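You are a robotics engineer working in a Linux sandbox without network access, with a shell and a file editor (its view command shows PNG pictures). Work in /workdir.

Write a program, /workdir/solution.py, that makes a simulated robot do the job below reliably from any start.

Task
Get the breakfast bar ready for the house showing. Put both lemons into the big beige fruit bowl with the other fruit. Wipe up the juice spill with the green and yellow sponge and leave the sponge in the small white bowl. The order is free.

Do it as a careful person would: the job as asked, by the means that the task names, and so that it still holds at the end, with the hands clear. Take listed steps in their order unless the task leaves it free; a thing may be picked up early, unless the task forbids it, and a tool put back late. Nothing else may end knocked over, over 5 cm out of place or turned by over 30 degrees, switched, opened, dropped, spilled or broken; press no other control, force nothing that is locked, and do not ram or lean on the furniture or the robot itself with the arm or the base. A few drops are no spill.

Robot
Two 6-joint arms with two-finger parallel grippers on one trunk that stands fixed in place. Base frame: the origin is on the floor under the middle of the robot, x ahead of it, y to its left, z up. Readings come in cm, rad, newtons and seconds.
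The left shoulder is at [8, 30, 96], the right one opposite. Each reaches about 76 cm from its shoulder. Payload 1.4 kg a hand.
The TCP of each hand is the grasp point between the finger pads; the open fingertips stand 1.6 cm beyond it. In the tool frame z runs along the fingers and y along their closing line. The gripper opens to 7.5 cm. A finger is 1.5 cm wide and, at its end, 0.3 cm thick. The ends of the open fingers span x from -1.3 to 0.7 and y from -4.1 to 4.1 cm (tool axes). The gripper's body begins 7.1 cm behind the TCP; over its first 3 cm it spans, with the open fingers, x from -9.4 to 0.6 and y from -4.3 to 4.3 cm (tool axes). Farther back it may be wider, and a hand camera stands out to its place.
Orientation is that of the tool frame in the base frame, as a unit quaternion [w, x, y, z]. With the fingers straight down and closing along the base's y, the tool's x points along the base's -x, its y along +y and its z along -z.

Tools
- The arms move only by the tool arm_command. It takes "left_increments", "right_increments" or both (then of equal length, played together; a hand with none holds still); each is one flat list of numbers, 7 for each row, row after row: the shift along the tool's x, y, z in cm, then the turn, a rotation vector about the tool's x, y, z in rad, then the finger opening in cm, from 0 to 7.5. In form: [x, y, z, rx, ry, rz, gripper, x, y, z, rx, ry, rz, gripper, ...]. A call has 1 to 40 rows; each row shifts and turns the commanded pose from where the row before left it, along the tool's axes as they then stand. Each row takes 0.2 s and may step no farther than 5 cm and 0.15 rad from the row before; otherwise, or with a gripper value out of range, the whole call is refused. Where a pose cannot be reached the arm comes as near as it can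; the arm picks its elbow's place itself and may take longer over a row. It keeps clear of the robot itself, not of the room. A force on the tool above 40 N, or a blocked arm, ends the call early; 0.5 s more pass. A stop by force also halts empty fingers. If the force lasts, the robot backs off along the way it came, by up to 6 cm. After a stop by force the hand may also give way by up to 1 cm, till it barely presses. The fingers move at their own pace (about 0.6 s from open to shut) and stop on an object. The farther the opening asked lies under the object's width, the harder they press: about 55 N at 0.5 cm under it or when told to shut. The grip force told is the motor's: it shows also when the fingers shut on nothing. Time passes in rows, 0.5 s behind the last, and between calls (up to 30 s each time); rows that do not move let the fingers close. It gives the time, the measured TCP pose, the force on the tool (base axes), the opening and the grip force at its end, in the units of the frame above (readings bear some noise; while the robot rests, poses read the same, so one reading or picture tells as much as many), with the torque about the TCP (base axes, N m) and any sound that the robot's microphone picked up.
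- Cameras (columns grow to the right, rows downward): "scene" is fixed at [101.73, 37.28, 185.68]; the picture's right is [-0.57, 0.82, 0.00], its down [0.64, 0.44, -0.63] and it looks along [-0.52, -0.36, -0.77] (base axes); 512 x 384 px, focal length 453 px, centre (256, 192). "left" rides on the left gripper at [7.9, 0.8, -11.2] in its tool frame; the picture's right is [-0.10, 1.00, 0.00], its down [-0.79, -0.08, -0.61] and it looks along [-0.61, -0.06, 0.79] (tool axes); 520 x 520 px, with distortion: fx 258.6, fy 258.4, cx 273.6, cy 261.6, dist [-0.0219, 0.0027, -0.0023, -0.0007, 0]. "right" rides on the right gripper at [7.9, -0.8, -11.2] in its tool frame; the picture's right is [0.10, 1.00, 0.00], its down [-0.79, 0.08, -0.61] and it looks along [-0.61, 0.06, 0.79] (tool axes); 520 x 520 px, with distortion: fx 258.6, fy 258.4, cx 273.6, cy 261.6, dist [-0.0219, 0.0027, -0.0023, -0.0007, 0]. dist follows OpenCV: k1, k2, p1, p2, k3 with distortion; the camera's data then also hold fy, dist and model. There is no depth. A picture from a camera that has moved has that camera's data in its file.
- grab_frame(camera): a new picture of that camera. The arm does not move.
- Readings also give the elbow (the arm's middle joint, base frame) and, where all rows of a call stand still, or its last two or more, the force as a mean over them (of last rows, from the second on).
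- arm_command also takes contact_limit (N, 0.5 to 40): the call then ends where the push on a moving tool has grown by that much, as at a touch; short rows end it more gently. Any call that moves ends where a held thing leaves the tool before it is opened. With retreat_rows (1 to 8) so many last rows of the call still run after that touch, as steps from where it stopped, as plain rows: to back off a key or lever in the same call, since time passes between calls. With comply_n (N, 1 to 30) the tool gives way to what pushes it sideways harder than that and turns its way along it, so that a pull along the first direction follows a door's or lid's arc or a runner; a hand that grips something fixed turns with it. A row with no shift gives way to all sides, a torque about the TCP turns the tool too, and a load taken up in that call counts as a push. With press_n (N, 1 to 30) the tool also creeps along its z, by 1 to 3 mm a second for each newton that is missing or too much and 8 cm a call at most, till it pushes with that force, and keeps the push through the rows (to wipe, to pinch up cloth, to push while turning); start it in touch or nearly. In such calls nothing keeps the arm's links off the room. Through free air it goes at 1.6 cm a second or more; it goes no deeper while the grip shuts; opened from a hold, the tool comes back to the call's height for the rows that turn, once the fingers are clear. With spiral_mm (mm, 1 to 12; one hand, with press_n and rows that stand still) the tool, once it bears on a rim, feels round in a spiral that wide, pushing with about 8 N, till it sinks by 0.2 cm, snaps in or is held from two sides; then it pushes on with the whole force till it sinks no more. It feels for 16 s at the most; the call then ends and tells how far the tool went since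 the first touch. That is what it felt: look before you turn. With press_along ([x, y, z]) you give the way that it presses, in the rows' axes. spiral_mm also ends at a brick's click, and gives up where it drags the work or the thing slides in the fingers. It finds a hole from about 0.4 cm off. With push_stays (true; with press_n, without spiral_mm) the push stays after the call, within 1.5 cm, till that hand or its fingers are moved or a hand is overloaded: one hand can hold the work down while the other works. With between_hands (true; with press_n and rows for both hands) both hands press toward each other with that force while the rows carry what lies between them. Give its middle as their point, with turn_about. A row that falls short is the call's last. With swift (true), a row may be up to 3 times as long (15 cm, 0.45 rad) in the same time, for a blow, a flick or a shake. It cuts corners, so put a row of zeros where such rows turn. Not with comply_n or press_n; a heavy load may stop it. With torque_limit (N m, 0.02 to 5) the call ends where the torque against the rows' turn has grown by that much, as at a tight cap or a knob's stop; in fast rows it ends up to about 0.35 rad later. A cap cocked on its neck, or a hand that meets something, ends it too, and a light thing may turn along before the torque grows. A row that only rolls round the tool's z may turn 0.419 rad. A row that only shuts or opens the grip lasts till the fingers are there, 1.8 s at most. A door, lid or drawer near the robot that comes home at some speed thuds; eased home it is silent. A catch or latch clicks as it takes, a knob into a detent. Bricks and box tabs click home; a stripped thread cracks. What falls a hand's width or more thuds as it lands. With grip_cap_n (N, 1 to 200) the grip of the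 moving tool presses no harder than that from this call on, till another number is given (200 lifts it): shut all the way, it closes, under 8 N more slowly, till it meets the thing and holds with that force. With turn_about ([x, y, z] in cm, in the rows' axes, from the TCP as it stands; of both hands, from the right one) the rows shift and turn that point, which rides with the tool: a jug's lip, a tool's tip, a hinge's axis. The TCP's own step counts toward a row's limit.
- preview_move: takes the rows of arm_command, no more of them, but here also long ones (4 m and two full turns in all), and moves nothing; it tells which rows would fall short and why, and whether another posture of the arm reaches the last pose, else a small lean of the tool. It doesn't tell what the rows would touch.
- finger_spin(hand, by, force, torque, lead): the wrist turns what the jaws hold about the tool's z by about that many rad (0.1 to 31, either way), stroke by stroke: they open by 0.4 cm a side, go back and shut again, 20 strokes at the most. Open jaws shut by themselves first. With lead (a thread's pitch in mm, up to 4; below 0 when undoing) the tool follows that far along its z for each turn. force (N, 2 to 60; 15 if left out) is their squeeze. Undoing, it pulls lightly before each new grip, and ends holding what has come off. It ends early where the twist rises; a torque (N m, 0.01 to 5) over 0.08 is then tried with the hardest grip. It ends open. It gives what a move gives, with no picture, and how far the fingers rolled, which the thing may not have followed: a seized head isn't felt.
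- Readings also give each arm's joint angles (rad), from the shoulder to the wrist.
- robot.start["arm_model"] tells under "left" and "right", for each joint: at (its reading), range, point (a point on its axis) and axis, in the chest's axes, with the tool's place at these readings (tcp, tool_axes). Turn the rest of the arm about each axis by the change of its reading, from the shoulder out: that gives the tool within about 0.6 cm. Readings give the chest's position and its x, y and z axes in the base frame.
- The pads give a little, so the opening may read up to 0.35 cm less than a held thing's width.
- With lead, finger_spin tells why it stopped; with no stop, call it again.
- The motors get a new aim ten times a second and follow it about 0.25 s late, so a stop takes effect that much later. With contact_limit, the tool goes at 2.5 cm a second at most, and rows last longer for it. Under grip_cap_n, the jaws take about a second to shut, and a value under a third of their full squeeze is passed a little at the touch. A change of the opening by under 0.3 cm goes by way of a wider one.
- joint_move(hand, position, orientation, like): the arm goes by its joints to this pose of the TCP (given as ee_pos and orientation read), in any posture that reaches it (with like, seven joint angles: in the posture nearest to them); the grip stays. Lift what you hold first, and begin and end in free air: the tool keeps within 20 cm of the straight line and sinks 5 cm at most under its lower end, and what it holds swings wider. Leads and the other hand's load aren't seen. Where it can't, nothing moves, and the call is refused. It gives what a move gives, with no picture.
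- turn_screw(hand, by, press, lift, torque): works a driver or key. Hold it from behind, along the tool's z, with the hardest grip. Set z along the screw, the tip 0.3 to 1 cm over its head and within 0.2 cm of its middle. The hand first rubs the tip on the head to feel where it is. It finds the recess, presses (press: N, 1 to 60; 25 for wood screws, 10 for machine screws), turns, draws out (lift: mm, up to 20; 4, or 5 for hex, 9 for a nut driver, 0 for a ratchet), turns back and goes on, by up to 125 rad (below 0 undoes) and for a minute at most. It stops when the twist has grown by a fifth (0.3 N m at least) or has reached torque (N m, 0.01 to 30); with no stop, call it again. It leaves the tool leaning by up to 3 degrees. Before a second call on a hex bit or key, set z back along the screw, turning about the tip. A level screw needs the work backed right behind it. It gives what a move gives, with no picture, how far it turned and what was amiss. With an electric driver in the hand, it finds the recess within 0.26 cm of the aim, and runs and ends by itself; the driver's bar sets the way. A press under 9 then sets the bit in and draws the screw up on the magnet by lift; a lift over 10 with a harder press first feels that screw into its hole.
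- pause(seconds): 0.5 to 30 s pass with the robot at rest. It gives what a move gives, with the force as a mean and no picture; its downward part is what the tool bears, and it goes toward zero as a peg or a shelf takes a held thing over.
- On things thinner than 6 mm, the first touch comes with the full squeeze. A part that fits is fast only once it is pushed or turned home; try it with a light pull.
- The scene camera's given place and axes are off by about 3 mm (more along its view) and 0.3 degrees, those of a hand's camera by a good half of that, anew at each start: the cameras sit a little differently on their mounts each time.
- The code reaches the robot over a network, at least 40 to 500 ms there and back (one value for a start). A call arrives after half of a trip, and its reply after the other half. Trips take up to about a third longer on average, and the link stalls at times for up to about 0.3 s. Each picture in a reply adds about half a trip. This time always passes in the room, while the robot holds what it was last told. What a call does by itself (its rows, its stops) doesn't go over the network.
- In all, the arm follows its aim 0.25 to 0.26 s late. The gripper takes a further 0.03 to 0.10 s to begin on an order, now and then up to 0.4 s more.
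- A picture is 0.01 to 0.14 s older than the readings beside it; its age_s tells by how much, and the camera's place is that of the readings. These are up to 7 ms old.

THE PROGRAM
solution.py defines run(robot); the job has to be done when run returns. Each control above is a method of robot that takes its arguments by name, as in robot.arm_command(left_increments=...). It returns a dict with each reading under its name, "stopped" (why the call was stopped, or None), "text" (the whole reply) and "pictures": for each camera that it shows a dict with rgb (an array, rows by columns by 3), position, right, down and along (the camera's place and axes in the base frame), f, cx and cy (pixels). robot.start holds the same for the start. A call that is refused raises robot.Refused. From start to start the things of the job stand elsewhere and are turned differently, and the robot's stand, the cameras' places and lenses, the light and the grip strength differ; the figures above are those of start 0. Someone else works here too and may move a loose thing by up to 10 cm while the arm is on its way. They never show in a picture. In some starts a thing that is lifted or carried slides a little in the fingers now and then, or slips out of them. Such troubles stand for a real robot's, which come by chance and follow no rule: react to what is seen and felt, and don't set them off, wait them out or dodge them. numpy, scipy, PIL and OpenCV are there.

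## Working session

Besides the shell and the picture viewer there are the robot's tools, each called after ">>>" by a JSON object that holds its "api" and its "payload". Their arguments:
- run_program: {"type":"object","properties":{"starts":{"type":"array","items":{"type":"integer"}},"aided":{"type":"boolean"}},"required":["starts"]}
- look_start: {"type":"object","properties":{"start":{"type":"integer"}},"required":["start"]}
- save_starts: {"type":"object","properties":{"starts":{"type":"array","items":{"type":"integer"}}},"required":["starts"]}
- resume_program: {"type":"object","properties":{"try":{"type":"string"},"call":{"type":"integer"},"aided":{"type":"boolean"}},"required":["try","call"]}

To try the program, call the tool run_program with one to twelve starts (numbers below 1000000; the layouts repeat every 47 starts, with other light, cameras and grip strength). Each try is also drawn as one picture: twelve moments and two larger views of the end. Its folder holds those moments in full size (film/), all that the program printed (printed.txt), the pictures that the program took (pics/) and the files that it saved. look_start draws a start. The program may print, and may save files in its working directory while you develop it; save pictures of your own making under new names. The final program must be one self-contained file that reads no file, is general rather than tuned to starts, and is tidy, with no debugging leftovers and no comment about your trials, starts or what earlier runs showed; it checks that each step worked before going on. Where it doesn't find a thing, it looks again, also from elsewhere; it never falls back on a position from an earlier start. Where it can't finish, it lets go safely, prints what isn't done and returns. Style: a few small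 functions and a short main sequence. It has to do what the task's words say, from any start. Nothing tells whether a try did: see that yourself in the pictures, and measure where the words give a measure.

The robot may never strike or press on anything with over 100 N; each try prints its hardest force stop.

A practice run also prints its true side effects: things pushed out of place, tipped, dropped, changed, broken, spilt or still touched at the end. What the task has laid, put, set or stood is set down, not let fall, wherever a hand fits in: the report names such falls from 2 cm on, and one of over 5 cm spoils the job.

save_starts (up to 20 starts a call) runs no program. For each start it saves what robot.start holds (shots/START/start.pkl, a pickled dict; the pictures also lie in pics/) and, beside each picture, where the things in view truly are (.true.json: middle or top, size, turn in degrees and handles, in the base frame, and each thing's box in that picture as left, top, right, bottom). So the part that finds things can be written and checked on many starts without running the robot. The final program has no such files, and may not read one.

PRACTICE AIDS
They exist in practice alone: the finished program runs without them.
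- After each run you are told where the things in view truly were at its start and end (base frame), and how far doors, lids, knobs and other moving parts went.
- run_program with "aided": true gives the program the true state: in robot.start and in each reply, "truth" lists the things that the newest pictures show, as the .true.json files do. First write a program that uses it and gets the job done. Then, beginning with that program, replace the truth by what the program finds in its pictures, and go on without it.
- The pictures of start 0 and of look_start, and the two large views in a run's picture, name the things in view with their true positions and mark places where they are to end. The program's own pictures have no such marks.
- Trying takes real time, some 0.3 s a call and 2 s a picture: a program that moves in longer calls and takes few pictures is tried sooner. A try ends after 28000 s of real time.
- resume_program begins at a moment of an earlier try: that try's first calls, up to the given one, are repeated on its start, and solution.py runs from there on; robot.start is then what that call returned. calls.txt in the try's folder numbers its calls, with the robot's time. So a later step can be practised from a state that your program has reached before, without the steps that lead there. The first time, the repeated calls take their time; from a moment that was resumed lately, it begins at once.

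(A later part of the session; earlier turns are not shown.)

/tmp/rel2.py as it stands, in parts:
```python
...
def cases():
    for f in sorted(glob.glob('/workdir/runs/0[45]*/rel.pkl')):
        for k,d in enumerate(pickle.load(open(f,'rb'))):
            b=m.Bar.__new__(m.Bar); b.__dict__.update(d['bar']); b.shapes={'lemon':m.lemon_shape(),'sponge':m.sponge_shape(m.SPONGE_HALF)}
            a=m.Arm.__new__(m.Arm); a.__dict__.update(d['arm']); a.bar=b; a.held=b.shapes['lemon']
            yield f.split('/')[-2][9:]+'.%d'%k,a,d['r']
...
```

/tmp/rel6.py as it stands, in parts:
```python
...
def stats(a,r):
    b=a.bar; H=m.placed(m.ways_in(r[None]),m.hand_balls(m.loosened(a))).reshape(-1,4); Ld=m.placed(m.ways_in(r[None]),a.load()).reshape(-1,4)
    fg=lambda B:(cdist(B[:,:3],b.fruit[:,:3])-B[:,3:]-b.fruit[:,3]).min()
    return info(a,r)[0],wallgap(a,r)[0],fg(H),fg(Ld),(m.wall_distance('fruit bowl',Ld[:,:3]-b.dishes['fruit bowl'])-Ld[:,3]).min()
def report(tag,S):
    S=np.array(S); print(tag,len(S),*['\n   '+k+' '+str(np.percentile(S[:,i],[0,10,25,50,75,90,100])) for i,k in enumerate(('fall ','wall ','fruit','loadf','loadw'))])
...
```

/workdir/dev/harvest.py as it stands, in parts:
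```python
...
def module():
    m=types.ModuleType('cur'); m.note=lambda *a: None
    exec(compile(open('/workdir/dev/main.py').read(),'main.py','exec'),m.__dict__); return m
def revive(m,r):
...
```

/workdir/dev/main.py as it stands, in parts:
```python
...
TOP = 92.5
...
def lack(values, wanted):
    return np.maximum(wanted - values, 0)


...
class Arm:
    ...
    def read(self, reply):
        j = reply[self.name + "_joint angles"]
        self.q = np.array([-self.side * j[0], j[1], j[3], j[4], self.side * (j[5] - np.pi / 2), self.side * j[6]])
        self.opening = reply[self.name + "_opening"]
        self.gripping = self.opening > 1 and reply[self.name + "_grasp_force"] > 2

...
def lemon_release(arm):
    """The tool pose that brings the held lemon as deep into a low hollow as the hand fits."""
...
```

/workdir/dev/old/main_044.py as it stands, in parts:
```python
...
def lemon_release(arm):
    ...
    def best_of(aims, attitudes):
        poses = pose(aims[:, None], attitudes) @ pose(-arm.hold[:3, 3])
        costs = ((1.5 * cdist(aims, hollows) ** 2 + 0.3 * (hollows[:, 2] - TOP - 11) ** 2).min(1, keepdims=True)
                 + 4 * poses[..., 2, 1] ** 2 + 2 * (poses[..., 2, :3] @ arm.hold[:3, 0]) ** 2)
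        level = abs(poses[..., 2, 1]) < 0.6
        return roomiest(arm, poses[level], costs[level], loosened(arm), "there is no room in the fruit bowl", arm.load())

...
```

```bash
cd /workdir; sed -n 420,830p dev/main.py
```

```text
        off_upper_arm = outward * np.cos(q[..., 1]) - camera[..., 2] * np.sin(q[..., 1])
        return ((q > JOINT_MIN + margin) & (q < JOINT_MAX - margin)).all(-1) & (off_upper_arm > 9)

    def facing(self, point):
        x, y, _ = point - self.base
        return turn("Z", np.arctan2(y, x))

    def attitudes(self, point, step):
        """Tool axes to try at a point: leaning outward, leaning aside and rolled."""
        angles = grid(-np.arange(0, 1.4, step / 2), span(0.75, step), span(2, step))
        return self.facing(point) @ turn("YXZ", angles) @ FINGERS_DOWN

    def load(self):
        return placed(self.hold, self.held.balls) if self.held else np.zeros((0, 4))

    def limbs(self, q):
        """Balls that fill the upper arm and the forearm, six each, and the wrist's motor."""
        shoulder, elbow, root, wrist, _, motor = links(q + self.errors[:6]) + self.base + self.errors[6:9]
        middles = np.stack([*np.linspace(shoulder, elbow, 6), *np.linspace(root, wrist, 6), motor], -2)
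        return np.insert(middles, 3, 4, -1)

    def body(self, poses, *carried):
        """Balls that fill the forearm and what it carries, by default the hand and its load, at tool poses."""
        carried = np.vstack(carried or [hand_balls(self.opening), self.load()])
        return np.concatenate([self.limbs(self.joints(poses))[..., -5:, :], placed(poses, carried)], -2)

    def waypoints(self, path, step=3.0):
        """Joint angles from the present ones on through a path, at most a step and one row's turn apart."""
        points = [self.q]
        for goal in path:
            shifts, turns = increments(np.linspace(points[-1], goal, 9))
            count = 8 * max(norm(shifts, axis=1).max() / step, norm(turns, axis=1).max() / 0.135)
            points += list(np.linspace(points[-1], goal, int(count) + 2)[1:])
        return np.array(points)

    def rows(self, points):
        return {self.name + "_increments": np.insert(np.hstack(increments(points)), 6, self.grip, 1).ravel().tolist()}

    def send(self, points):
        """Move through waypoints; where a twitch of the fingers or a near miss ends the move, give the one to go on with."""
        reply = self.robot.arm_command(**self.rows(points))
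        stop = reply["stopped"]
        self.read(self.robot.pause(seconds=1.5) if stop else reply)
        if self.held and not self.gripping:
            name, self.held = self.held.name, None
            self.bar.last_seen[name].insert(0, np.append(self.tool()[:2, 3], TOP))
            raise Trouble(f"the {name} slipped out of the fingers")
        trifle = re.search(r"row (\d+).*(?:left the tool|(short by 0\.))", stop or reply["text"])
        if not trifle and (stop or "out of reach" in reply["text"]):
            raise Trouble(stop or "a pose was out of reach")
        return int(trifle[1]) + bool(trifle[2]) if trifle else None

    def follow(self, path, step=3.0):
        points = self.waypoints(path, step)
        for _ in range(30):
            row = self.send(points[:41])
            points = self.waypoints(points[row:], step) if row else points[40:]
            if len(points) < 2:
                return
        raise Trouble("the arm keeps being stopped")

        self.grip = opening
        self.robot.arm_command(**self.rows(np.array([self.q, self.q])), grip_cap_n=30)
        self.read(self.robot.pause(seconds=1.0))

    def reach(self, goal, limit=3.5, step=1.0):
        """Go straight to a near pose, aim again while the soft joints miss it, and give the last miss.

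        A hand that trails its aims by more than a limit in all is held up, and stops pushing.
        """
        q, lag = np.minimum(self.joints(goal), JOINT_MAX), 0
        for gain in (1, 0.8, 0.8):
            aim = self.q + gain * (q - self.q)
            self.follow([aim], step)
            lag += aim - self.q
            if self.distance(goal) < 0.15 + 0.05 * limit:
                break
            if self.distance(self.tool(self.q + lag)) > limit:
                self.follow([self.q - 0.7 * lag])
                break
        return self.distance(goal)

    def travel(self, goal):
        """Go to a pose by the best of many candidate paths: short, clear of everything, a load over the counter."""
        random = np.random.default_rng(0)
        ends = np.array([self.q, self.joints(goal)])
        detours = random.normal([0, -0.2, -0.1, 0, 0, 0], [0.15, 0.25, 0.3, 0.25, 0.1, 0.1], (300, 2, 6))
        vias = ends + random.uniform(0, 0.4, (300, 2, 1)) * (ends[::-1] - ends) + detours * np.linspace([[0]], [[1.3]], 300)
        corners = np.insert(vias.clip(JOINT_MIN + 0.06, JOINT_MAX - 0.06), [0, 2], ends, 1)
        poses = self.tool(np.linspace(corners[:, :-1], corners[:, 1:], 14, axis=2).reshape(300, -1, 6))
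        balls = self.body(poses)
        gaps = self.bar.clearance(balls)
        tolls = 1 + lack(gaps, 3.5) ** 2 + 0.5 * lack(self.bar.headroom(balls), 1) + 100 * ~self.reaches(poses, 0)
        if self.held:
            tolls += 0.3 * lack(self.bar.inland(poses[..., :3, 3]), 10)
        lengths = norm(np.diff(balls[..., :3], axis=1), axis=-1).max(-1)
        costs = (lengths * tolls[:, 1:]).sum(1) + barred(gaps.min(1) < min(gaps[0, 0], gaps[0, -1], 1.5) - 0.3)
        self.follow(corners[cheapest(costs, "there is no clear way for the arm")[0], 1:])
        self.errors[12:] = 0

    def rise(self):
        """Bring a hand that hangs beside the counter up above it, with a step aside if it is cramped."""
        if self.tool()[2, 3] > TOP + 8:
            return
        for ahead, outward in grid([0, 2, 4], [0, 4, 8, -4]):
            aside = pose([ahead, outward * self.side, 0]) @ self.tool()
            axes = turn("ZY", grid(self.joints(aside)[:1], -np.arange(0.1, 1, 0.1))) @ FINGERS_DOWN
            above = pose([*aside[:2, 3], TOP + 11], axes)
            path = [self.joints(aside), self.joints(above[self.reaches(above).argmax()])]
            if "fall short" not in self.robot.preview_move(**self.rows(self.waypoints(path)))["text"]:
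                return self.follow(path)
        raise Trouble(f"the {self.name} hand cannot be raised")

    def draw_back(self, goal):
        """Go back to a near pose; in the fruit bowl first lift off the wall, easing inward while the hand is wedged."""
        for _ in range(4):
            point, lifted = self.tool()[:3, 3], self.tool(self.q - [0, 0.055, 0, 0, 0, 0])
            if "fruit bowl" not in self.bar.dishes or not self.bar.inside("fruit bowl", point) or self.reach(lifted) < 1.5:
                return self.reach(goal)
            inward = unit((self.bar.dishes["fruit bowl"] - point) * [1, 1, 0])
            self.follow([self.joints(pose(1.5 * inward) @ self.tool())], 1.0)
        raise Trouble("the hand is wedged in the fruit bowl")

    def back_off(self):
        """Draw back from whatever is close, and open an empty hand."""
        if self.bar.clearance(self.body(self.tool())) < 2.5:
            self.draw_back(backed(self.tool(), 5))
        if not self.held and self.grip < OPEN:
            self.set_grip(OPEN)

    def park(self):
        rest = np.array([0.25 * self.side, -0.25, 1.45, 1.35, 0, 0])
        if norm(self.q - rest) > 0.15:
            self.travel(self.tool(rest))

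    def look(self):
        """A hand picture whose camera pose, like the arm's model, is corrected by the counter's grain."""
        self.read(self.robot.pause(seconds=0.5))
        view = View(self.robot.grab_frame(camera=self.name)["pictures"][self.name])
        mount = np.linalg.inv(pose(self.base) @ forward(self.q)) @ view.pose
        prior, spread = self.errors * (np.arange(18) < 12), block_diag(self.doubt, np.diag(JOINT_PLAY) ** 2)
        weights = np.linalg.inv(np.linalg.cholesky(spread))

        def misfit(errors, points, pixels):
            self.errors = errors.copy()
            view.pose = self.tool() @ pose(errors[9:12]) @ mount
            return np.r_[weights @ (errors - prior), 0.25 * (view.project(points) - pixels).ravel()]

        view.pose = self.tool() @ pose(prior[9:12]) @ mount
        view.blank_out(placed(self.tool(), hand_balls(self.opening)))
        for search in (14, 6) if self.calibrated else (52, 10):
            match = match_grain(self.bar, view, search) if view.eye[2] > TOP + 12 else None
            if match:
                fit = least_squares(misfit, self.errors, args=match, x_scale="jac")
                misfit(fit.x, *match)
                self.doubt = np.linalg.inv(fit.jac.T @ fit.jac)[:12, :12]
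                note("calib", len(match[0]), 4 * fit.fun[18:].std(), norm(fit.fun[:18]))
        return view

    def viewpoints(self, point, radius):
        """Tool poses that show the surroundings of a point, the sides they look from, and their costs."""
        aims = unit(grid([0.1, -0.1] if self.held else [-0.1, -0.35], span(0.4, 0.2), [1])) * [[[20]], [[27]], [[35]]]
        poses = (pose(point, self.attitudes(point, 0.28))[:, None] @ pose(-CAMERA - aims.reshape(-1, 3))).reshape(-1, 4, 4)
        poses, ring = poses[self.reaches(poses)], point + radius * RING[::6] + 0.1 * UP
        eyes = placed(poses, CAMERA[None])
        sides, rays = unit(eyes[:, 0] - point), (ring - eyes) @ poses[:, :3, :3] @ turn("Y", -0.66)
        up, across = rays[..., 0] / rays[..., 2], rays[..., 1] / rays[..., 2]
        framed = (up > (0.42 if self.held else 0.1)) & (up < 0.94) & (abs(across) < 0.85)
        costs = 1.5 * (self.bar.hides(eyes, ring) | ~framed).mean(1) - sides[:, 2]
        if self.held:
            costs += 0.1 * lack(self.bar.inland(poses[:, :3, 3]), 8) + 2 * lack(poses[:, 2, :3] @ self.hold[:3, 2], 1)
        return poses, sides, costs

    def look_at(self, point, radius, count):
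        """Pictures from above of what lies within a radius of a point, each from another side."""
        poses, sides, costs = self.viewpoints(point, radius)
        q, views = self.joints(poses), []
        for _ in range(count):
            order = cheapest(costs + 0.05 * norm(q - self.q, axis=1), "there is no place to look from")[:3000]
            balls = self.body(poses[order])
            chosen = order[np.minimum(self.bar.clearance(balls), self.bar.headroom(balls) + 2).clip(max=4).argmax()]
            note("look", point, "side", sides[chosen], costs[chosen])
            self.travel(poses[chosen])
            views.append(self.look().blank_out(placed(self.tool(), self.load() + [0, 0, 0, 0.4])))
            costs += 1.5 * lack(norm(sides - sides[chosen], axis=1), 0.6)
        return views


def increments(path):
    """The tool's own shifts and turns from each set of joint angles to the next."""
    poses = forward(path)
    moves = np.linalg.inv(poses[:-1]) @ poses[1:]
    return moves[:, :3, 3].round(4), Rotation.from_matrix(moves[:, :3, :3]).as_rotvec().round(6)


# ---------------------------------------------------------------- finding things

def bar_grid(heights, step):
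    return grid(np.arange(20, 95, step), span(85, step), np.add(TOP, heights))


def share(bar, views, mask, points):
    """Of the views that see each point, the share that shows it in a thing's colour."""
    hits = np.array([view.at(view.masks[mask], points) for view in views])
    result, some = np.zeros(points.shape[:-1]), hits.any(0)
    seen = np.array([view.sees(bar, points[some]) & ~view.at(view.masks["glare"] & ~view.masks[mask], points[some])
                     for view in views])
    result[some] = (hits[:, some] & seen).sum(0) / np.maximum(seen.sum(0), 1)
    return result


def densest(points, radius, least):
    """The points within a radius of where they lie densest; none if fewer than the least crowd there."""
    distances = cdist(points[::10], points)
    crowds = (distances < 2.5).sum(1)
    return points[distances[crowds.argmax()] < radius] if crowds.max(initial=0) >= least else points[:0]


def find_rim(views, name, feet, known):
    """The foot of a dish whose rim shows as a round edge about its colour, or None; its known place is preferred."""
    radius, height = WALLS[name][-1]
    for _ in range(2):
        inner = feet[:, None] + 0.8 * radius * RING[::4] + height * UP
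        colour = (sum(view.at(view.masks[name] & view.free, inner).sum(1) for view in views)
                  / (1 + sum(view.at(view.free, inner).sum(1) for view in views)))
        feet, colour = feet[colour > 0.25], colour[colour > 0.25]
        if not len(feet):
            return None
        rims = feet[:, None] + radius * RING + height * UP
        seen = np.array([view.at(view.free, rims) for view in views])
        scores = ((seen * [view.edge_fit(rims) for view in views]).sum((0, 2)) / (10 + seen.sum((0, 2)))
                  + 0.3 * colour + 0.2 * (norm(feet - known, axis=1) < 2))
        foot = np.average(feet, 0, lack(scores.max() - scores, 0.15) * (norm(feet - feet[scores.argmax()], axis=1) < 2.5))
        feet = (feet[np.argsort(scores)[-40:], None] + grid(span(0.6, 0.2), span(0.6, 0.2), [0])).reshape(-1, 3)
    note("dish", name, foot, scores.max(), len(views))
    return foot if scores.max() > (0.6 if name == "fruit bowl" else 0.68) else None


def find_dish(bar, views, name, within=np.inf):
    """Note where a dish stands, within a distance of its known place; give its foot as a list of one or none."""
    feet, known = bar_grid([0], 1.0), bar.dishes.get(name, np.inf)
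    foot = find_rim(views, name, feet[norm(feet - known, axis=1) <= within], known)
    if foot is None:
        return []
    if norm(foot - known) > 2 or (len(views) > 2 and name != "fruit bowl"):  # few views or a wavy rim blur small shifts
        bar.dishes[name] = foot
        if name == "fruit bowl":
            bar.fruit, bar.laid = bar.fruit[:0], []
    return [bar.dishes[name]]


def find_balls(bar, views, mask, middles, radius, least_score):
    """Middles of round things, picked from candidates by their colour and their outline in all views."""
    middles = middles[share(bar, views, mask, middles) > 0.6]
    votes, counts = np.zeros(len(middles)), 6
    for view in views:
        sight = unit(middles - view.eye)[:, None]
        across = unit(np.cross(sight, view.pose[:3, 0]))
        ring = radius * (RING[::2, :1] * across + RING[::2, 1:2] * np.cross(sight, across))
        outline, inner = middles[:, None] + ring, middles[:, None] + 0.8 * ring
        seen = view.sees(bar, outline)
        votes = votes + (seen * (view.edge_fit(outline) - 1.5 * ~view.at(view.masks[mask], inner))).sum(1)
        counts = counts + seen.sum(1)
    scores, found = votes / counts, []
    eyes = np.array([[view.eye] for view in views])
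    unclaimed = np.array([view.sees(bar, middles) & view.at(view.masks[mask], middles) for view in views])
    while scores.max(initial=-np.inf) > least_score:
        found.append(middles[scores.argmax()])
        note("ball", mask, found[-1], scores.max())
        unclaimed &= norm(np.cross(unit(middles - eyes), found[-1] - eyes), axis=-1) > 3.8
        scores[(norm(middles - found[-1], axis=1) < 1.7 * radius) | ~unclaimed.any(0)] = -np.inf
    return np.reshape(found, (-1, 3))


def fit_outline(bar, views, shape, guesses, play, others=(), tolerance=0.35):
    """The pose, near one of the guesses, at which a shape fills its outline in all views; or None.

    play is how freely it may shift and turn about its own axes; others are the middles of its likes.
    """
    middle, outlines = guesses[0][:3, 3], []
    for view in views:
        mask = view.masks[shape.name]
        pixels = np.argwhere(mask & ~ndimage.binary_erosion(mask) & (view.free > 0))[::2, ::-1].astype(float)
        rays = view.rays(pixels)
        misses = np.array([norm(np.cross(point - view.eye, rays), axis=1) for point in [middle, *others]])
        points = view.eye + rays * norm(middle - view.eye)
        keep = ((misses[0] < norm(shape.skin, axis=1).max() + 1.5) & (misses.argmin(0) == 0)
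                & ~bar.hides(view.eye, points + 0.15 * (points - middle) * [1, 1, 0]))
        outlines.append((view, pixels[keep] @ RING[:, :2].T, (middle - view.eye) @ view.pose[:3, 2] / view.lens[0, 0]))
    if sum(len(extents) for _, extents, _ in outlines) < 20:
        return None

    sight = unit(middle - views[0].eye) * (len(views) == 1)  # a single view tells little about depth

    def moved(x, guess):
        shift = guess[:3, :3] @ (x[:3] * play[:3])
        return pose(shift - sight * (shift @ sight)) @ guess @ pose([0, 0, 0], Rotation.from_rotvec(x[3:] * play[3:]).as_matrix())

    def misfit(x, guess):
        skin = placed(moved(x, guess), shape.skin)
        return np.concatenate([0.3 * x] + [scale * (0.5 + (extents - (view.project(skin) @ RING[:, :2].T).max(0)).max(1))
                                           for view, extents, scale in outlines])

    fits = [least_squares(misfit, np.zeros(6), args=(guess,), loss="soft_l1", f_scale=0.1, max_nfev=30) for guess in guesses]
    fit, guess = min(zip(fits, guesses), key=lambda pair: pair[0].cost)
    note("fit", shape.name, moved(fit.x, guess)[:3, 3], moved(fit.x, guess)[:3, 0], len(fit.fun), np.percentile(abs(fit.fun), [50, 70, 90]), fit.x * play)
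    return moved(fit.x, guess) if np.percentile(abs(fit.fun), 70) < tolerance else None


def find_lemons(bar, views):
    """Poses of the lemons that lie on the counter or on the plate."""
    middles = bar_grid([2.9, 3.6], 0.5)
    middles = find_balls(bar, views, "lemon", middles[~bar.inside("fruit bowl", middles + 2 * UP)], 3.0, 0.1)[:2]
    fits = [fit_outline(bar, views, lemon_shape(), pose(middle, turn("Z", [[0], [1], [2]])), [2, 2, 1, 0.01, 0.3, 2],
                        np.delete(middles, i, 0)) for i, middle in enumerate(middles)]
    return [pose(middle) if fit is None else fit for middle, fit in zip(middles, fits)]


def find_sponge(bar, views):
    """The pose of the sponge, on whichever side it lies on the counter or in the small bowl, as a list of one or none."""
    for view in views:
        view.blank_out(np.vstack([bar.fruit] + [[*lemon[:3, 3], 4.2] for lemon in bar.loose["lemon"]]))
    points = bar_grid([2 * SPONGE_HALF[2]], 0.4)
    points = points[(bar.inland(points) > -3) & ~bar.inside("fruit bowl", points + UP)]
    if "small bowl" in bar.dishes:
        points[bar.inside("small bowl", points + 9 * UP), 2] += 2.4
    points = densest(points[share(bar, views, "sponge", points) > 0.6], 7, 50)
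    if not len(points):
        return []
    (x, y), (length, width), angle = cv2.minAreaRect(points[:, :2].astype(np.float32))
    sides = turn("ZXZ", grid([np.radians(angle + 90 * (width > length))], [0, np.pi / 2], [0, 1, 2]))
    guesses = pose(grid([x], [y], np.median(points[:, 2]) + (abs(sides[:, 2]) - 2 * UP) @ SPONGE_HALF), sides)
    fit = fit_outline(bar, views, sponge_shape(SPONGE_HALF), guesses, [2, 2, 1, 0.1, 0.1, 0.5])
    sponge, bar.shapes["sponge"] = upright(guesses[0] if fit is None else fit)
    return [sponge]


def upright(sponge):
    """The sponge's pose and shape, with its axes renamed so that z points up."""
    upward = abs(sponge[2, :3]).argmax()
    order = [*np.delete([0, 1, 2], upward), upward]
    along, up = sponge[:3, order[0]], sponge[:3, upward] * np.sign(sponge[2, upward])
    return pose(sponge[:3, 3], np.array([along, np.cross(up, along), up]).T), sponge_shape(SPONGE_HALF[order])


def wet_points(bar, views, mask):
    """Points of the counter that have the colour of juice."""
    points = bar_grid([0], 0.3)
    points = points[bar.inland(points) > 5]
    return points[share(bar, views, mask, points) > 0.45]


def juice_left(bar):
    """Points about the wiped spill that still look wet or can't be seen; at first even a faint smear counts."""
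    wiped = np.vstack(bar.wiped)
    for count in (2, 5):
        views = bar.look_at(wiped.mean(0), radius=6, count=count)
        for view in views:
            view.free[view.masks["sponge"] | view.masks["glare"] & ~view.masks["spill"]] = 0
        unseen = ~np.any([view.sees(bar, bar.spill) for view in views], 0)
        if not unseen.any():
            break
    wet = wet_points(bar, views, "smear" if len(bar.wiped) <= 3 else "spill")
    note("left over", unseen.sum(), len(wet), (cdist(wet, wiped).min(1) < 4).sum())
    return np.vstack([bar.spill[unseen], wet[cdist(wet, wiped).min(1) < 4]])


def find(bar, views, name):
    """Note a thing where the pictures show it; give its places."""
    if name in WALLS:
        places = find_dish(bar, views, name)
    elif name in bar.loose:
        bar.loose[name] = (find_lemons if name == "lemon" else find_sponge)(bar, views)
        places = [at[:3, 3] for at in bar.loose[name]]
    else:
        bar.spill = densest(wet_points(bar, views, name), 12, 60)
        places = [bar.spill.mean(0)] if len(bar.spill) else []
        note("spill", len(bar.spill), places, np.ptp(bar.spill, axis=0) if places else "")
    bar.last_seen[name] = places
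    return places


def search(bar, name, count=2):
    """Pictures close on a thing: look where it was last seen or seems to be, then all over the bar."""
    elsewhere = sorted(grid([48, 68], span(50, 25), [TOP]), key=lambda point: norm(point - bar.arm.base))
    places, visited = [*bar.last_seen.get(name, []), *elsewhere], []
    while places:
        place = places.pop(0)
        if sum(norm(place - other) < 4 for other in visited) < 2:
            visited.append(place)
            views = bar.look_at(place + (0.6 * WALLS[name][-1, 1] * UP if name in WALLS else 0), count=count)
            found = find(bar, views, name)
            if any(norm(point - place) < 7 for point in found):
                return views
            places[:0] = found
    raise Missing(f"no {name} is to be seen")


def rest_heights(bar, points, radius, fruit):
    """Where a ball let down at each point first touches the fruit bowl or the fruit."""
    radii, heights = np.arange(0, WALLS["fruit bowl"][-1, 0], 0.1), np.arange(25, 0, -0.1)
    touching = wall_distance("fruit bowl", grid(radii, [0], heights)).reshape(len(radii), -1) < radius
    rest = TOP + np.interp(norm(points[:, :2] - bar.dishes["fruit bowl"][:2], axis=1), radii, heights[touching.argmax(1)])
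    for ball in fruit:
        room = (ball[3] + radius) ** 2 - norm(points[:, :2] - ball[:2], axis=1) ** 2
        rest = np.maximum(rest, np.where(room > 0, ball[2] + np.sqrt(room.clip(0)), 0))
    return np.c_[points[:, :2], rest]


def find_fruit(bar, views):
```

```bash
cd /workdir; sed -n 830,1210p dev/main.py
```

```text
def find_fruit(bar, views):
    """Note the fruit in the fruit bowl; give the number of lemons among it."""
    spots = bar.dishes["fruit bowl"] + grid(span(14, 0.4), span(14, 0.4), [0])
    spots = spots[norm(spots - bar.dishes["fruit bowl"], axis=1) < 14]
    layers = (rest_heights(bar, spots, LEMON_RADIUS, []) + np.arange(-0.5, 12, 0.5)[:, None, None] * UP).reshape(-1, 3)
    lemons = find_balls(bar, views, "lemon", layers[layers[:, 2] < TOP + 18], 3.0, 0.0)[:2]
    layers = (rest_heights(bar, spots, FRUIT_RADIUS, []) + span(0.7, 0.7)[:, None, None] * UP).reshape(-1, 3)
    others = find_balls(bar, views, "fruit", layers[cdist(layers, lemons).min(1, initial=99) > 5.5], FRUIT_RADIUS, 0.12)
    before = bar.fruit[bar.fruit[:, 3] == FRUIT_RADIUS, :3]
    hidden = before[cdist(before, np.vstack([others, lemons])).min(1, initial=99) > 5.5]
    bar.fruit = np.vstack([np.insert(np.vstack([others, hidden]), 3, FRUIT_RADIUS, 1), np.insert(lemons, 3, 3.3, 1)])
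    return len(lemons)


def count_lemons(bar):
    """The number of lemons in the fruit bowl; where a laid one is missed, look closer and keep its place free."""
    count = find_fruit(bar, search(bar, "fruit bowl"))
    for place in bar.laid:
        if count < len(bar.laid):
            count = find_fruit(bar, bar.look_at(place, radius=3))
    if count < len(bar.laid):
        bar.fruit = np.vstack([bar.fruit, np.insert(bar.laid, 3, LEMON_RADIUS, 1)])
    return count


# ---------------------------------------------------------------- planning

def roomiest(arm, poses, costs, opening, trouble, load=None):
    """Of tool poses with their costs, the best that the hand can go into and out of."""
    order = cheapest(costs + barred(~arm.reaches(poses) | ~arm.reaches(backed(poses, 7))), trouble)
    totals = np.full(len(poses), np.inf)
    for part in np.array_split(order, len(order) // 1000 + 1)[:40]:
        if costs[part[0]] < totals.min():
            ways = ways_in(poses[part])
            gaps = arm.bar.clearance(arm.body(ways, hand_balls(opening))).min(0)
            totals[part] = costs[part] + 3 * lack(gaps, 1) ** 2 + barred(gaps < -0.4)
            if load is not None:
                gaps = arm.bar.clearance(placed(ways, load)).min(0)
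                totals[part] += 5 * lack(gaps, 0) ** 2 + barred(gaps < -0.5)
    best = cheapest(totals, trouble)[0]
    note("plan", costs[best], totals[best], poses[best, :3, 3], "y", poses[best, :3, 1], "z", poses[best, :3, 2], "gap", arm.bar.clearance(placed(poses[best], hand_balls(opening))))
    return poses[best]


def lemon_grasp(arm, lemon):
    """The grasp across a lemon's waist that has the most room."""
    poses = pose(lemon[:3, 3], arm.attitudes(lemon[:3, 3], 0.1)) @ pose([0.3, 0, 0])
    closing = poses[:, :3, 1]
    costs = (12 * (closing @ lemon[:3, 0]) ** 2 + 6 * closing[:, 2] ** 2 + 2 * (poses[:, 2, 2] + 0.85) ** 2
             + 0.1 * arm.joints(poses)[:, 5] ** 2)
    return roomiest(arm, poses, costs + barred(costs > 6), OPEN, "there is no way to grip the lemon")


def fruit_hollows(bar):
    """The places between the fruit where a lemon would come to rest below the bowl's rim."""
    steps = span(14.5, 0.25)
    rests = rest_heights(bar, bar.dishes["fruit bowl"] + grid(steps, steps, [0]), LEMON_RADIUS, bar.fruit)
    heights = rests[:, 2].reshape(len(steps), -1)
    return rests[(heights == ndimage.minimum_filter(heights, 17)).ravel() & (rests[:, 2] < TOP + 14.5)]


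def lemon_release(arm):
    """The tool pose that brings the held lemon as deep into a low hollow as the hand fits."""
    hollows = fruit_hollows(arm.bar)
    hollows = hollows[np.argsort(norm(hollows - arm.base, axis=1))[:8]]
    note("hollows", (hollows - arm.bar.dishes["fruit bowl"]).round(1).tolist())

    def best_of(aims, attitudes):
        poses = pose(aims[:, None], attitudes) @ pose(-arm.hold[:3, 3])
        costs = ((0.26 * cdist(aims, hollows) ** 3 + 0.11 * (hollows[:, 2] - TOP - 11) ** 2).min(1, keepdims=True)
                 + 1.5 * poses[..., 2, 1] ** 2 + 0.75 * (poses[..., 2, :3] @ arm.hold[:3, 0]) ** 2)
        level = abs(poses[..., 2, 1]) < 0.6
        return roomiest(arm, poses[level], costs[level], loosened(arm), "there is no room in the fruit bowl", arm.load())

    shifts, nudges = grid(span(0.8, 0.8), span(0.8, 0.8), [0.1, 0.6, 1.1, 1.6, 2.2, 3]), grid(*3 * [span(1, 0.5)])
    rough = best_of(np.vstack(hollows[:, None] + shifts), arm.attitudes(arm.bar.dishes["fruit bowl"], 0.25))
    return best_of((rough @ arm.hold)[:3, 3] + 0.6 * (nudges - UP), rough[:3, :3] @ turn("XYZ", 0.15 * nudges))


def zigzag(arm, hold, heading):
    """Tool poses that lead the sponge flat to and fro over the spill, as near as the room allows, and their cost."""
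    spill, sponge = arm.bar.spill, arm.bar.shapes["sponge"]
    sway = 1.4 if len(arm.bar.wiped) < 2 else 0  # room for the fingers to stray, given up for a stubborn rest
    balls = np.vstack([hand_balls(sponge.grip + sway), placed(hold, sponge.balls)])
    frame = pose(spill.mean(0), arm.facing(spill.mean(0)) @ turn("Z", heading))
    low, high = np.percentile(placed(np.linalg.inv(frame), spill), [0, 100], axis=0)
    size = np.maximum((high - low) / 2 + [0, 0.7, 0], [3, 2, 0])
    lanes = np.linspace(-1, 1, 2 + int(1.4 * size[1] / sponge.half[1]))
    aims = (low + high) / 2 + size * [(end * (-1) ** i, lane, 0) for i, lane in enumerate(lanes) for end in (-1, 0, 1)]

    def tools(spots):
        return frame @ pose(spots) @ np.linalg.inv(hold)

    steps = span(10, 0.7)
    spots = grid(steps, steps, sponge.half[2:])
    gaps = arm.bar.clearance(arm.body(tools(spots), balls), floor=False)
    free = (gaps > 0.7) & arm.reaches(tools(spots), 0.5) & arm.reaches(backed(tools(spots), 7), 0.5)
    costs = (3 * (((spots - aims[:, None]) / sponge.half)[..., :2] ** 4).sum(-1) + 0.5 * lack(gaps, 2) ** 2
             + barred(~main_parts(free.reshape(len(steps), -1), 0.5).ravel()))
    corners = spots[costs.argmin(1)]
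    between = arm.bar.clearance(arm.body(tools(np.linspace(corners[:-1], corners[1:], 8)), balls), floor=False)
    return tools(corners), costs.min(1).mean() + 0.2 * heading ** 2 + barred(between.min() < 0.2)


def strokes(arm, hold):
    """The cheapest zigzag of all headings, and its cost."""
    return min((zigzag(arm, hold, heading) for heading in span(1.2, 0.15)), key=lambda plan: plan[1])


def sponge_holds(arm):
    """Poses of the sponge in the tool frame, for grips with more and more lean, and the cost of wiping with each."""
    leans = np.arange(0.2, 1.0, 0.06)
    heights = arm.bar.shapes["sponge"].half[2] - 2.25 + 1.6 * np.cos(leans) + 0.7 * np.sin(leans)
    holds = np.linalg.inv(pose(heights[:, None] * UP, turn("Y", -leans[:, None]) @ FINGERS_DOWN))
    return holds, np.array([strokes(arm, hold)[1] if len(arm.bar.spill) else 0 for hold in holds])


def sponge_grasp(arm, sponge):
    """The grasp from which the sponge can also be led flat over the spill, or else the surest one."""
    holds, wiping = sponge_holds(arm)
    camera_heights = placed(np.linalg.inv(holds), CAMERA[None])[:, 0, 2] + arm.bar.shapes["sponge"].half[2]
    costs = (holds[:, 2, 2] + 0.85) ** 2 + 0.3 * lack(camera_heights, 6) ** 2 + wiping.clip(max=wiping.min() + 6)
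    turns = grid([0, np.pi], span(0.2, 0.1), span(0.2, 0.1))
    poses = sponge @ pose([0, 0, 0], turn("ZXZ", turns))[:, None] @ np.linalg.inv(holds)
    costs = costs + 60 * norm(turns[:, 1:], axis=1, keepdims=True) ** 2
    return roomiest(arm, poses.reshape(-1, 4, 4), costs.ravel(), OPEN, "there is no way to grip the sponge")


def sponge_rest(arm, wanted):
    """The tool pose that lays the held sponge on a dry, roomy spot where it can be taken with the wanted hold."""
    bar, spots = arm.bar, bar_grid(arm.held.half[2:], 2.0)
    spots = spots[(bar.inland(spots) > 7) & (cdist(spots, bar.spill).min(1) > 7), None]
    places = pose(spots, arm.facing(bar.spill.mean(0)) @ turn("Z", span(0.6, 0.3)[:, None])).reshape(-1, 4, 4)
    ways = ways_in(places @ np.linalg.inv(wanted))
    gaps = bar.clearance(arm.body(ways, hand_balls(OPEN), placed(wanted, arm.held.balls)), floor=False).min(0)
    costs = lack(gaps, 3) + 0.1 * norm((places - arm.taken_at)[:, :3, 3], axis=1) + barred(~arm.reaches(ways).all(0))
    return roomiest(arm, places @ np.linalg.inv(arm.hold), costs, loosened(arm), "there is no room to lay the sponge")


def sponge_release(arm):
    """The tool pose that lays the held sponge flat and low into the small bowl."""
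    foot = arm.bar.dishes["small bowl"]
    shifts = grid(span(1, 1), span(1, 1), arm.held.half[2] + np.arange(2.4, 5, 0.5))[:, None]
    poses = pose(foot + shifts, arm.attitudes(foot, 0.2)) @ pose(-arm.hold[:3, 3])
    costs = shifts[..., 2] + 0.4 * norm(shifts[..., :2], axis=-1) ** 2 - 3 * (poses[..., 2, :3] @ arm.hold[:3, 2]) ** 2
    level = abs(poses[..., 2, 1]) < 0.3
    return roomiest(arm, poses[level], costs[level], loosened(arm), "there is no room in the small bowl", arm.load())


def loosened(arm):
    """The opening that just frees the held thing."""
    return min(OPEN, arm.opening + (1.2 if arm.held.name == "lemon" else 3.5))


# ---------------------------------------------------------------- taking and setting down

def check_bowls(arm, view):
    """Trouble if a hand's picture and the scene camera show that a bowl has been moved."""
    bar = arm.bar
    views = [view.blank_out(placed(arm.tool(), arm.load())), bar.scene_view()]
    for name, foot in list(bar.dishes.items()):
        if name != "plate" and find_dish(bar, views, name, within=13) and norm(bar.dishes[name] - foot) > 2:
            bar.last_seen[name] = [bar.dishes[name]]
            raise Trouble(f"the {name} is no longer where it was")


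def approach(arm, goal):
    """Stop short of a pose, and check from there how the load sits and where the bowls stand."""
    stops = np.array([backed(goal, distance) for distance in (7, 10)])
    gaps = arm.bar.clearance(arm.body(stops))
    arm.travel(stops[(gaps.clip(0, 3) * arm.reaches(stops)).argmax()])
    view = arm.look()
    if arm.held:
        seen = fit_outline(arm.bar, [view], arm.held, [arm.tool() @ arm.hold], [0.5, 0.5, 0.5, 0.01, 0.05, 0.05], tolerance=0.17)
        if seen is not None:
            note("hold", arm.hold[:3, 3], (np.linalg.inv(arm.tool()) @ seen)[:3, 3])
            arm.hold[[0, 2], 3] = (np.linalg.inv(arm.tool()) @ seen)[[0, 2], 3]
    check_bowls(arm, view)
    return view


def squared(hold):
    """A thing's pose in the tool frame once the pads have centred it and set it square."""
    return pose(hold[:3, 3] * [1, 0, 1], turn("Y", np.arctan2(hold[0, 2], hold[2, 2])))


def take(arm, shape, thing, grasp, play):
    """Come up to a thing, aim again by the hand camera, grip it and lift it."""
    others = [other[:3, 3] for other in arm.bar.loose[shape.name]]
    arm.bar.last_seen[shape.name] = [thing[:3, 3], *others]
    arm.bar.use(arm)
    for distance in (3.2, 0):
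        view = approach(arm, grasp) if distance else arm.look()
        seen = fit_outline(arm.bar, [view], shape, [thing], play, others)
        if seen is None or norm((seen - thing)[:3, 3]) > 1.5:
            raise Trouble(f"the {shape.name} is no longer where it was")
        thing, grasp = seen, pose((seen - thing)[:3, 3]) @ grasp
        if arm.reach(backed(grasp, distance), limit=2.5) > 1.1:
            raise Trouble(f"the hand is held up on its way to the {shape.name}")
    arm.set_grip(shape.grip)
    if not arm.gripping:
        arm.set_grip(OPEN)
        raise Trouble(f"the fingers missed the {shape.name}")
    arm.held, arm.hold, arm.taken_at = shape, squared(np.linalg.inv(arm.tool()) @ thing), grasp
    arm.bar.last_seen[shape.name] = others
    arm.reach(backed(grasp, 7))


def take_lemon(bar):
    """Pick up the nearest lemon that a hand can grip."""
    find(bar, search(bar, "lemon", 3), "plate")
    lemons = bar.loose["lemon"]
    choices = [(arm, lemon) for arm in bar.arms for lemon in lemons]
    for arm, lemon in sorted(choices, key=lambda choice: norm(choice[1][:3, 3] - choice[0].base)):
        bar.loose["lemon"] = [other for other in lemons if other is not lemon]
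        try:
            grasp = lemon_grasp(arm, lemon)
        except Trouble:
            continue
        return take(arm, bar.shapes["lemon"], lemon, grasp, [0.3, 0.3, 0.3, 0.01, 0.02, 0.02])
    raise Trouble("neither hand can grip the lemon")


def take_sponge(bar):
    search(bar, "sponge")
    sponge = bar.loose["sponge"].pop()
    goal = bar.spill.mean(0) if len(bar.spill) else bar.dishes["small bowl"]
    arm = min(bar.arms, key=lambda arm: max(norm(goal - arm.base), norm(sponge[:3, 3] - arm.base)))
    take(arm, bar.shapes["sponge"], sponge, sponge_grasp(arm, sponge), [0.3, 0.3, 0.3, 0.003, 0.003, 0.02])


def set_down(arm, release):
    """Lower the held thing in short, watched steps to where a tool pose was to bring it, let go and draw back."""
    planned = arm.hold[:3, 3].copy()
    approach(arm, release)
    release = release @ pose(planned - arm.hold[:3, 3])
    for distance in (7, 5.5, 4, 2.5):
        miss = arm.reach(backed(release, distance))
        check_bowls(arm, arm.look())
        if miss > max(1.5, 5.5 - distance):
            raise Trouble(f"the {arm.held.name} is held up on its way down")
    arm.reach(release, limit=1.8, step=0.5)
    opening, arm.held = loosened(arm), None
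    arm.set_grip(opening)
    arm.draw_back(backed(release, 7))
    arm.set_grip(OPEN)


def give_up_poor_hold(arm, cost):
    """If another hold would wipe at a much lower cost, lay the sponge down to be taken anew."""
    holds, costs = sponge_holds(arm)
    if cost >= costs.min() + POOR_HOLD:
        rest = sponge_rest(arm, holds[costs.argmin()])
        set_down(arm, rest)
        arm.bar.last_seen["sponge"] = [rest[:3, 3]]
        raise Trouble("the spill cannot be reached with this hold")


def wipe(arm, depth):
    """Lead the held sponge over the spill and back again; the soft arm presses it by aiming a depth too low."""
    path, cost = strokes(arm, arm.hold)
    note("strokes", np.arccos(-arm.hold[2, 2]), cost, path[0, :3, 1], str((placed(path, arm.hold[None, :3, 3])[:, 0, :2] - arm.bar.spill.mean(0)[:2]).round(1).tolist()).replace(" ", ""))
    if cost >= POOR_HOLD:
        give_up_poor_hold(arm, cost)
    first = arm.bar.clearance(arm.body(ways_in(path)), floor=False).min(0).clip(max=2.5).argmax()
    start, pressed = path[first], pose(-depth * UP) @ [*path[first:], *path[::-1], *path[:first + 1]]
    approach(arm, start)
    arm.reach(backed(start, 2))
    check_bowls(arm, arm.look())
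    arm.bar.wiped.append(arm.bar.spill)
    arm.follow(arm.joints(np.array([start, *pressed, start, backed(start, 7)])), step=1.2)


# ---------------------------------------------------------------- the job
# Each step looks at how things stand, and either says that it is done or does one round of work.

def get_ready(bar):
    """Raise the hands, calibrate each on its side of the fruit bowl, and note what stands where."""
    find(bar, [bar.scene], "fruit bowl")
    for arm in bar.arms:
        arm.rise()
    if not find(bar, [bar.scene, bar.scene_view()], "fruit bowl"):
        search(bar, "fruit bowl")
    views = []
    for arm in bar.arms:
        bar.use(arm)
        views += arm.look_at(bar.dishes["fruit bowl"] + [-8, 30 * arm.side, 0], 12, 3)
    views.append(bar.scene_view())
    for name in ("small bowl", "plate", "lemon", "sponge", "spill"):
        find(bar, views, name)
    if not all(arm.calibrated for arm in bar.arms):
        raise Trouble("a hand camera cannot make out the counter")
    if "small bowl" not in bar.dishes:
        with suppress(Missing):
            search(bar, "small bowl")
    bar.floor = TOP
    return True


def put_away_lemons(bar):
    count = count_lemons(bar)
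    if not bar.arm.held:
        if count == 2 and not any(find(bar, bar.look_at(place), "lemon") for place in bar.last_seen["lemon"]):
            return True
        take_lemon(bar)
    try:
        release = lemon_release(bar.arm)
    except Trouble:
        bar.fruit = bar.fruit[:0]  # a fruit that was misjudged must not block the next round too
        raise
    set_down(bar.arm, release)
    bar.laid = [(release @ bar.arm.hold)[:3, 3], *bar.laid[:1]]
    return False


def wipe_up_spill(bar):
    if bar.wiped:
        bar.spill = juice_left(bar)
        if len(bar.spill) < (4 if len(bar.wiped) > 1 else 1):
            return True
    elif not bar.arm.held:
        search(bar, "spill")
    search(bar, "small bowl")
    if not bar.arm.held:
        take_sponge(bar)
    wipe(bar.arm, min(1.2 + len(bar.wiped), 3.5))
    return False


def put_away_sponge(bar):
    bar.spill = bar.spill[:0]
    views = search(bar, "small bowl")
    if not bar.arm.held:
        if any(bar.inside("small bowl", place) and place[2] < TOP + 7 for place in find(bar, views, "sponge")):
            return True
        take_sponge(bar)
    set_down(bar.arm, sponge_release(bar.arm))
    return False


def free_hands(bar):
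    """Put back what a hand still holds, and draw both hands away from the things."""
    if bar.arm.held:
        set_down(bar.arm, bar.arm.taken_at)
    for arm in bar.arms:
        arm.park()
    return True


def persist(bar, step, rounds=12):
    """Repeat a step till it is done; after trouble the working hand first backs off."""
    troubled = False
    while rounds > 0:
        rounds -= 1
        try:
            note("=====", step.__name__)
            if troubled:
                troubled = False
                with suppress(Trouble):
                    bar.arm.back_off()
            if step(bar):
                return True
        except (Trouble, bar.robot.Refused, ValueError, LookupError, cv2.error) as trouble:
            print("Trouble:", trouble)
            note("" if isinstance(trouble, Trouble) else __import__("traceback").format_exc())
            troubled = True
            rounds -= 4 if isinstance(trouble, Missing) else 0
    return False


def run(robot):
    bar = Bar(robot)
    ready = persist(bar, get_ready, 3)
    lemons = ready and persist(bar, put_away_lemons)
    free = persist(bar, free_hands, 3)
    spill = ready and free and persist(bar, wipe_up_spill)
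    sponge = ready and free and persist(bar, put_away_sponge)
    free = persist(bar, free_hands, 3)
    parts = {"both lemons in the fruit bowl": lemons, "spill wiped up": spill,
             "sponge in the small bowl": sponge, "hands clear": free}
    for part, done in parts.items():
```

```bash
cd /workdir; cat /tmp/rel2.py; echo ------; cat /tmp/rel4.py; echo ------; cat /tmp/rel6.py; echo -----; cat /tmp/rel.py; ls runs/*/rel.pkl | wc -l; cat dev/build.sh
```

```text
import sys; sys.path.insert(0,'/workdir/dev')
from harvest import *
import glob
m=module()
def cases():
    for f in sorted(glob.glob('/workdir/runs/0[45]*/rel.pkl')):
        for k,d in enumerate(pickle.load(open(f,'rb'))):
            b=m.Bar.__new__(m.Bar); b.__dict__.update(d['bar']); b.shapes={'lemon':m.lemon_shape(),'sponge':m.sponge_shape(m.SPONGE_HALF)}
            a=m.Arm.__new__(m.Arm); a.__dict__.update(d['arm']); a.bar=b; a.held=b.shapes['lemon']
            yield f.split('/')[-2][9:]+'.%d'%k,a,d['r']
def info(a,r):
    b=a.bar; p=(r@a.hold)[:3,3]
    near=m.rest_heights(b,p+m.grid(m.span(1.6,0.2),m.span(1.6,0.2),[0]),m.LEMON_RADIUS,b.fruit)[:,2].min()
    balls=a.body(r,m.hand_balls(m.loosened(a))); g=b.clearance(balls[:,None]); i=g.argmin()
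    wall=m.wall_distance('fruit bowl',balls[i,:3]-b.dishes['fruit bowl'])-balls[i,3]
    return p[2]-near,g.min(),i-5,abs(wall-g[i])<1e-6,b.clearance(m.placed(m.ways_in(r[None]),a.load())).min()
if __name__=='__main__':
    for n,a,r in cases():
        x=info(a,r)
        if x[0]>1: print(n,'fall %.1f gap %.2f ball %d wall %s load %.2f'%x,((r@a.hold)[:3,3]-a.bar.dishes['fruit bowl']),a.joints(r))
------
import sys; sys.path.insert(0,'/tmp')
from rel2 import *
def wallgap(a,r):
    balls=a.body(m.ways_in(r[None]),m.hand_balls(m.loosened(a)))
    g=(m.wall_distance('fruit bowl',balls[...,:3]-a.bar.dishes['fruit bowl'])-balls[...,3]).min((0,1))
    return g.min(),g.argmin()-5
if __name__=='__main__':
  for n,a,r in cases():
    x=info(a,r)
    print(n.ljust(9),a.bar.dishes['fruit bowl'][:2].round(0),'fall %.1f gap %.2f ball %d wall %s load %.2f'%x,'wallgap %.2f %d'%wallgap(a,r),((r@a.hold)[:3,3]-a.bar.dishes['fruit bowl']).round(1),a.joints(r)[2].round(2),r[:3,2])
------
import sys; sys.path.insert(0,'/tmp')
from rel4 import *
from scipy.spatial.distance import cdist
def stats(a,r):
    b=a.bar; H=m.placed(m.ways_in(r[None]),m.hand_balls(m.loosened(a))).reshape(-1,4); Ld=m.placed(m.ways_in(r[None]),a.load()).reshape(-1,4)
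    fg=lambda B:(cdist(B[:,:3],b.fruit[:,:3])-B[:,3:]-b.fruit[:,3]).min()
    return info(a,r)[0],wallgap(a,r)[0],fg(H),fg(Ld),(m.wall_distance('fruit bowl',Ld[:,:3]-b.dishes['fruit bowl'])-Ld[:,3]).min()
def report(tag,S):
    S=np.array(S); print(tag,len(S),*['\n   '+k+' '+str(np.percentile(S[:,i],[0,10,25,50,75,90,100])) for i,k in enumerate(('fall ','wall ','fruit','loadf','loadw'))])
if __name__=='__main__':
    C=[c for c in cases() if c[1].bar.dishes['fruit bowl'][0]>60]
    if sys.argv[1]=='log': report('logged',[stats(a,r) for n,a,r in C]); sys.exit()
    soft=float(sys.argv[1]); c0=m.Bar.clearance
    def cl(s,balls,floor=True):
        f=s.fruit
        if balls.shape[-2]>3: s.fruit=f-[0,0,0,soft]
        try: return c0(s,balls,floor)
        finally: s.fruit=f
    m.Bar.clearance=cl; S=[]
    for n,a,r in C:
        try: S.append(stats(a,m.lemon_release(a)))
        except m.Trouble: print(n,'no room')
    report(soft,S)
-----
import sys; sys.path.insert(0,'/workdir/dev')
from harvest import *
import io,contextlib
run=sys.argv[1]
m,log=load('/workdir/runs/'+run)
f0=m.lemon_release; out=[]
class Stop(BaseException): pass
def f(arm):
    r=f0(arm); b=arm.bar
    out.append(dict(r=r,arm={k:copy.deepcopy(v) for k,v in arm.__dict__.items() if k not in('robot','bar','held')},bar={k:copy.deepcopy(v) for k,v in b.__dict__.items() if k not in('robot','arms','arm','scene','shapes')}))
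    if len(out)==2: raise Stop
    return r
m.lemon_release=f
try:
    with contextlib.redirect_stdout(io.StringIO()): play(m,log)
except Stop: pass
pickle.dump(out,open('/workdir/runs/'+run+'/rel.pkl','wb')); print(run,len(out))
32
#!/bin/bash
cd /workdir
if [ "$1" = final ]; then grep -v -E '^\s*note\(' dev/main.py > solution.py; else cat dev/main.py dev/z_debug.py > solution.py; fi
python -m py_compile solution.py && python -m pyflakes solution.py 2>/dev/null; wc -l solution.py
```

```bash
cat > /tmp/rel7.py <<'E'
import sys; sys.path.insert(0,'/tmp')
from rel6 import *
import inspect
src=open('/workdir/dev/main.py').read()
i=src.index('def lemon_release'); j=src.index('def zigzag')
base=src[i:j]
old="0.11 * (hollows[:, 2] - TOP - 11) ** 2"
assert old in base
variants={'now':old,'a':"0.3 * (hollows[:, 2] - TOP - 11) ** 2",'b':"0.5 * lack(TOP + 11, hollows[:, 2]) ** 2"}
C=list(cases())
for tag in sys.argv[1:]:
    exec(base.replace(old,variants[tag]),m.__dict__)
    S=[];Z=[]
    for n,a,r in C:
        try:
            rr=m.lemon_release(a); s=stats(a,rr); S.append(s); z=(rr@a.hold)[2,3]-m.TOP-s[0]; Z.append(z)
            if z>12.5 or s[0]>1.6: print(tag,n,a.bar.dishes['fruit bowl'][:2].round(0),'rest %.1f'%z,np.round(s,2),flush=True)
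        except m.Trouble: print(n,'no room')
    report(tag,S); print('high',(np.array(Z)>12.5).sum())
E
cd /workdir; (timeout 550 python /tmp/rel7.py now > /tmp/o_now.txt 2>&1 &) ; timeout 550 python /tmp/rel7.py a > /tmp/o_a.txt 2>&1; sleep 5; cat /tmp/o_now.txt /tmp/o_a.txt | grep -v -E "^(hollows|plan)"
```

```text
now 195335.0 [72.  1.] rest 11.7 [ 1.66  0.25  0.2  -0.16  1.25]
now 195335.1 [72.  1.] rest 10.9 [2.38 0.24 0.17 0.47 1.12]
now 223974.1 [68. -4.] rest 14.4 [1.14 0.65 0.29 0.81 0.17]
now 413329.0 [67. -4.] rest 10.7 [ 1.69  0.35  0.16 -0.2   0.4 ]
now 413329.1 [67. -4.] rest 10.9 [ 1.97  0.08 -0.21 -0.28  0.84]
now 734630.1 [65.  2.] rest 10.7 [ 1.63  0.35 -0.07 -0.34  0.62]
now 857963.1 [67.  2.] rest 14.3 [ 1.09  0.6   0.27  0.83 -0.14]
now 413329.1 [67. -4.] rest 14.4 [1.6  0.65 0.36 0.95 0.8 ]
now 466992.1 [67.  1.] rest 14.6 [1.02 0.71 0.42 0.36 0.89]
now 154772.0 [67.  1.] rest 12.6 [1.11 0.76 1.06 0.19 0.53]
now 154772.1 [67.  1.] rest 11.3 [ 1.72  0.5   0.12  0.13 -0.05]
now 195335.0 [72.  1.] rest 11.7 [ 1.66  0.33  0.32 -0.22  1.29]
now 195335.1 [72.  1.] rest 10.7 [ 1.93  0.04 -0.17 -0.31  0.93]
now 32.1 [67.  6.] rest 10.8 [ 1.7   0.66  0.35 -0.06 -0.05]
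now 33.0 [68.  2.] rest 13.0 [1.15 0.69 0.47 0.25 0.88]
now 34.1 [68.  6.] rest 11.2 [ 1.62  0.51  0.18 -0.03  0.04]
now 154772.1 [67.  1.] rest 14.3 [ 1.09  0.73  0.38  0.78 -0.05]
now 195335.0 [72.  1.] rest 11.0 [ 1.96  0.24  0.58 -0.27  1.34]
now 195335.1 [72.  1.] rest 13.8 [ 1.35  0.3  -0.03  0.89  0.08]
now 2021.1 [67.  0.] rest 14.3 [1.55 0.44 0.18 0.99 0.62]
a 195335.0 [72.  1.] rest 11.7 [ 1.66  0.25  0.2  -0.16  1.25]
a 195335.1 [72.  1.] rest 10.9 [2.38 0.24 0.17 0.47 1.12]
a 223974.1 [68. -4.] rest 11.3 [ 1.77  0.33  0.08 -0.31  0.66]
a 413329.0 [67. -4.] rest 10.7 [ 1.69  0.35  0.16 -0.2   0.4 ]
a 413329.1 [67. -4.] rest 10.9 [ 1.97  0.08 -0.21 -0.28  0.84]
a 734630.1 [65.  2.] rest 10.7 [ 1.63  0.35 -0.07 -0.34  0.62]
a 857963.1 [67.  2.] rest 10.7 [ 1.64  0.52  0.21 -0.31  0.13]
a 413329.1 [67. -4.] rest 11.8 [ 1.62  0.38  0.13 -0.08  0.93]
a 154772.0 [67.  1.] rest 12.6 [1.11 0.76 1.06 0.19 0.53]
a 154772.1 [67.  1.] rest 11.3 [ 1.72  0.5   0.12  0.13 -0.05]
a 195335.0 [72.  1.] rest 11.7 [ 1.66  0.33  0.32 -0.22  1.29]
a 195335.1 [72.  1.] rest 10.7 [ 1.93  0.04 -0.17 -0.31  0.93]
a 32.1 [67.  6.] rest 10.8 [ 1.7   0.66  0.35 -0.06 -0.05]
a 33.0 [68.  2.] rest 13.0 [1.15 0.69 0.47 0.25 0.88]
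a 34.1 [68.  6.] rest 11.2 [ 1.62  0.51  0.18 -0.03  0.04]
a 195335.0 [72.  1.] rest 11.0 [ 1.96  0.24  0.58 -0.27  1.34]
a 195335.1 [72.  1.] rest 13.8 [ 1.35  0.3  -0.03  0.89  0.08]
a 2021.1 [67.  0.] rest 10.7 [ 1.63  0.22 -0.05 -0.19  0.31]
a 413329.1 [66. -4.] rest 14.0 [ 1.19  0.39  0.12  0.81 -0.09]
a 64 
   fall  [0.5  0.73 1.09 1.25 1.58 1.69 2.38] 
   wall  [0.04 0.24 0.38 0.55 0.78 0.94 1.14] 
   fruit [-0.21  0.02  0.13  0.32  0.52  0.65  1.06] 
   loadf [-0.46 -0.34 -0.28 -0.16  0.06  0.34  0.89] 
   loadw [-0.09 -0.04  0.12  0.42  0.89  1.32  6.9 ]
high 4
```

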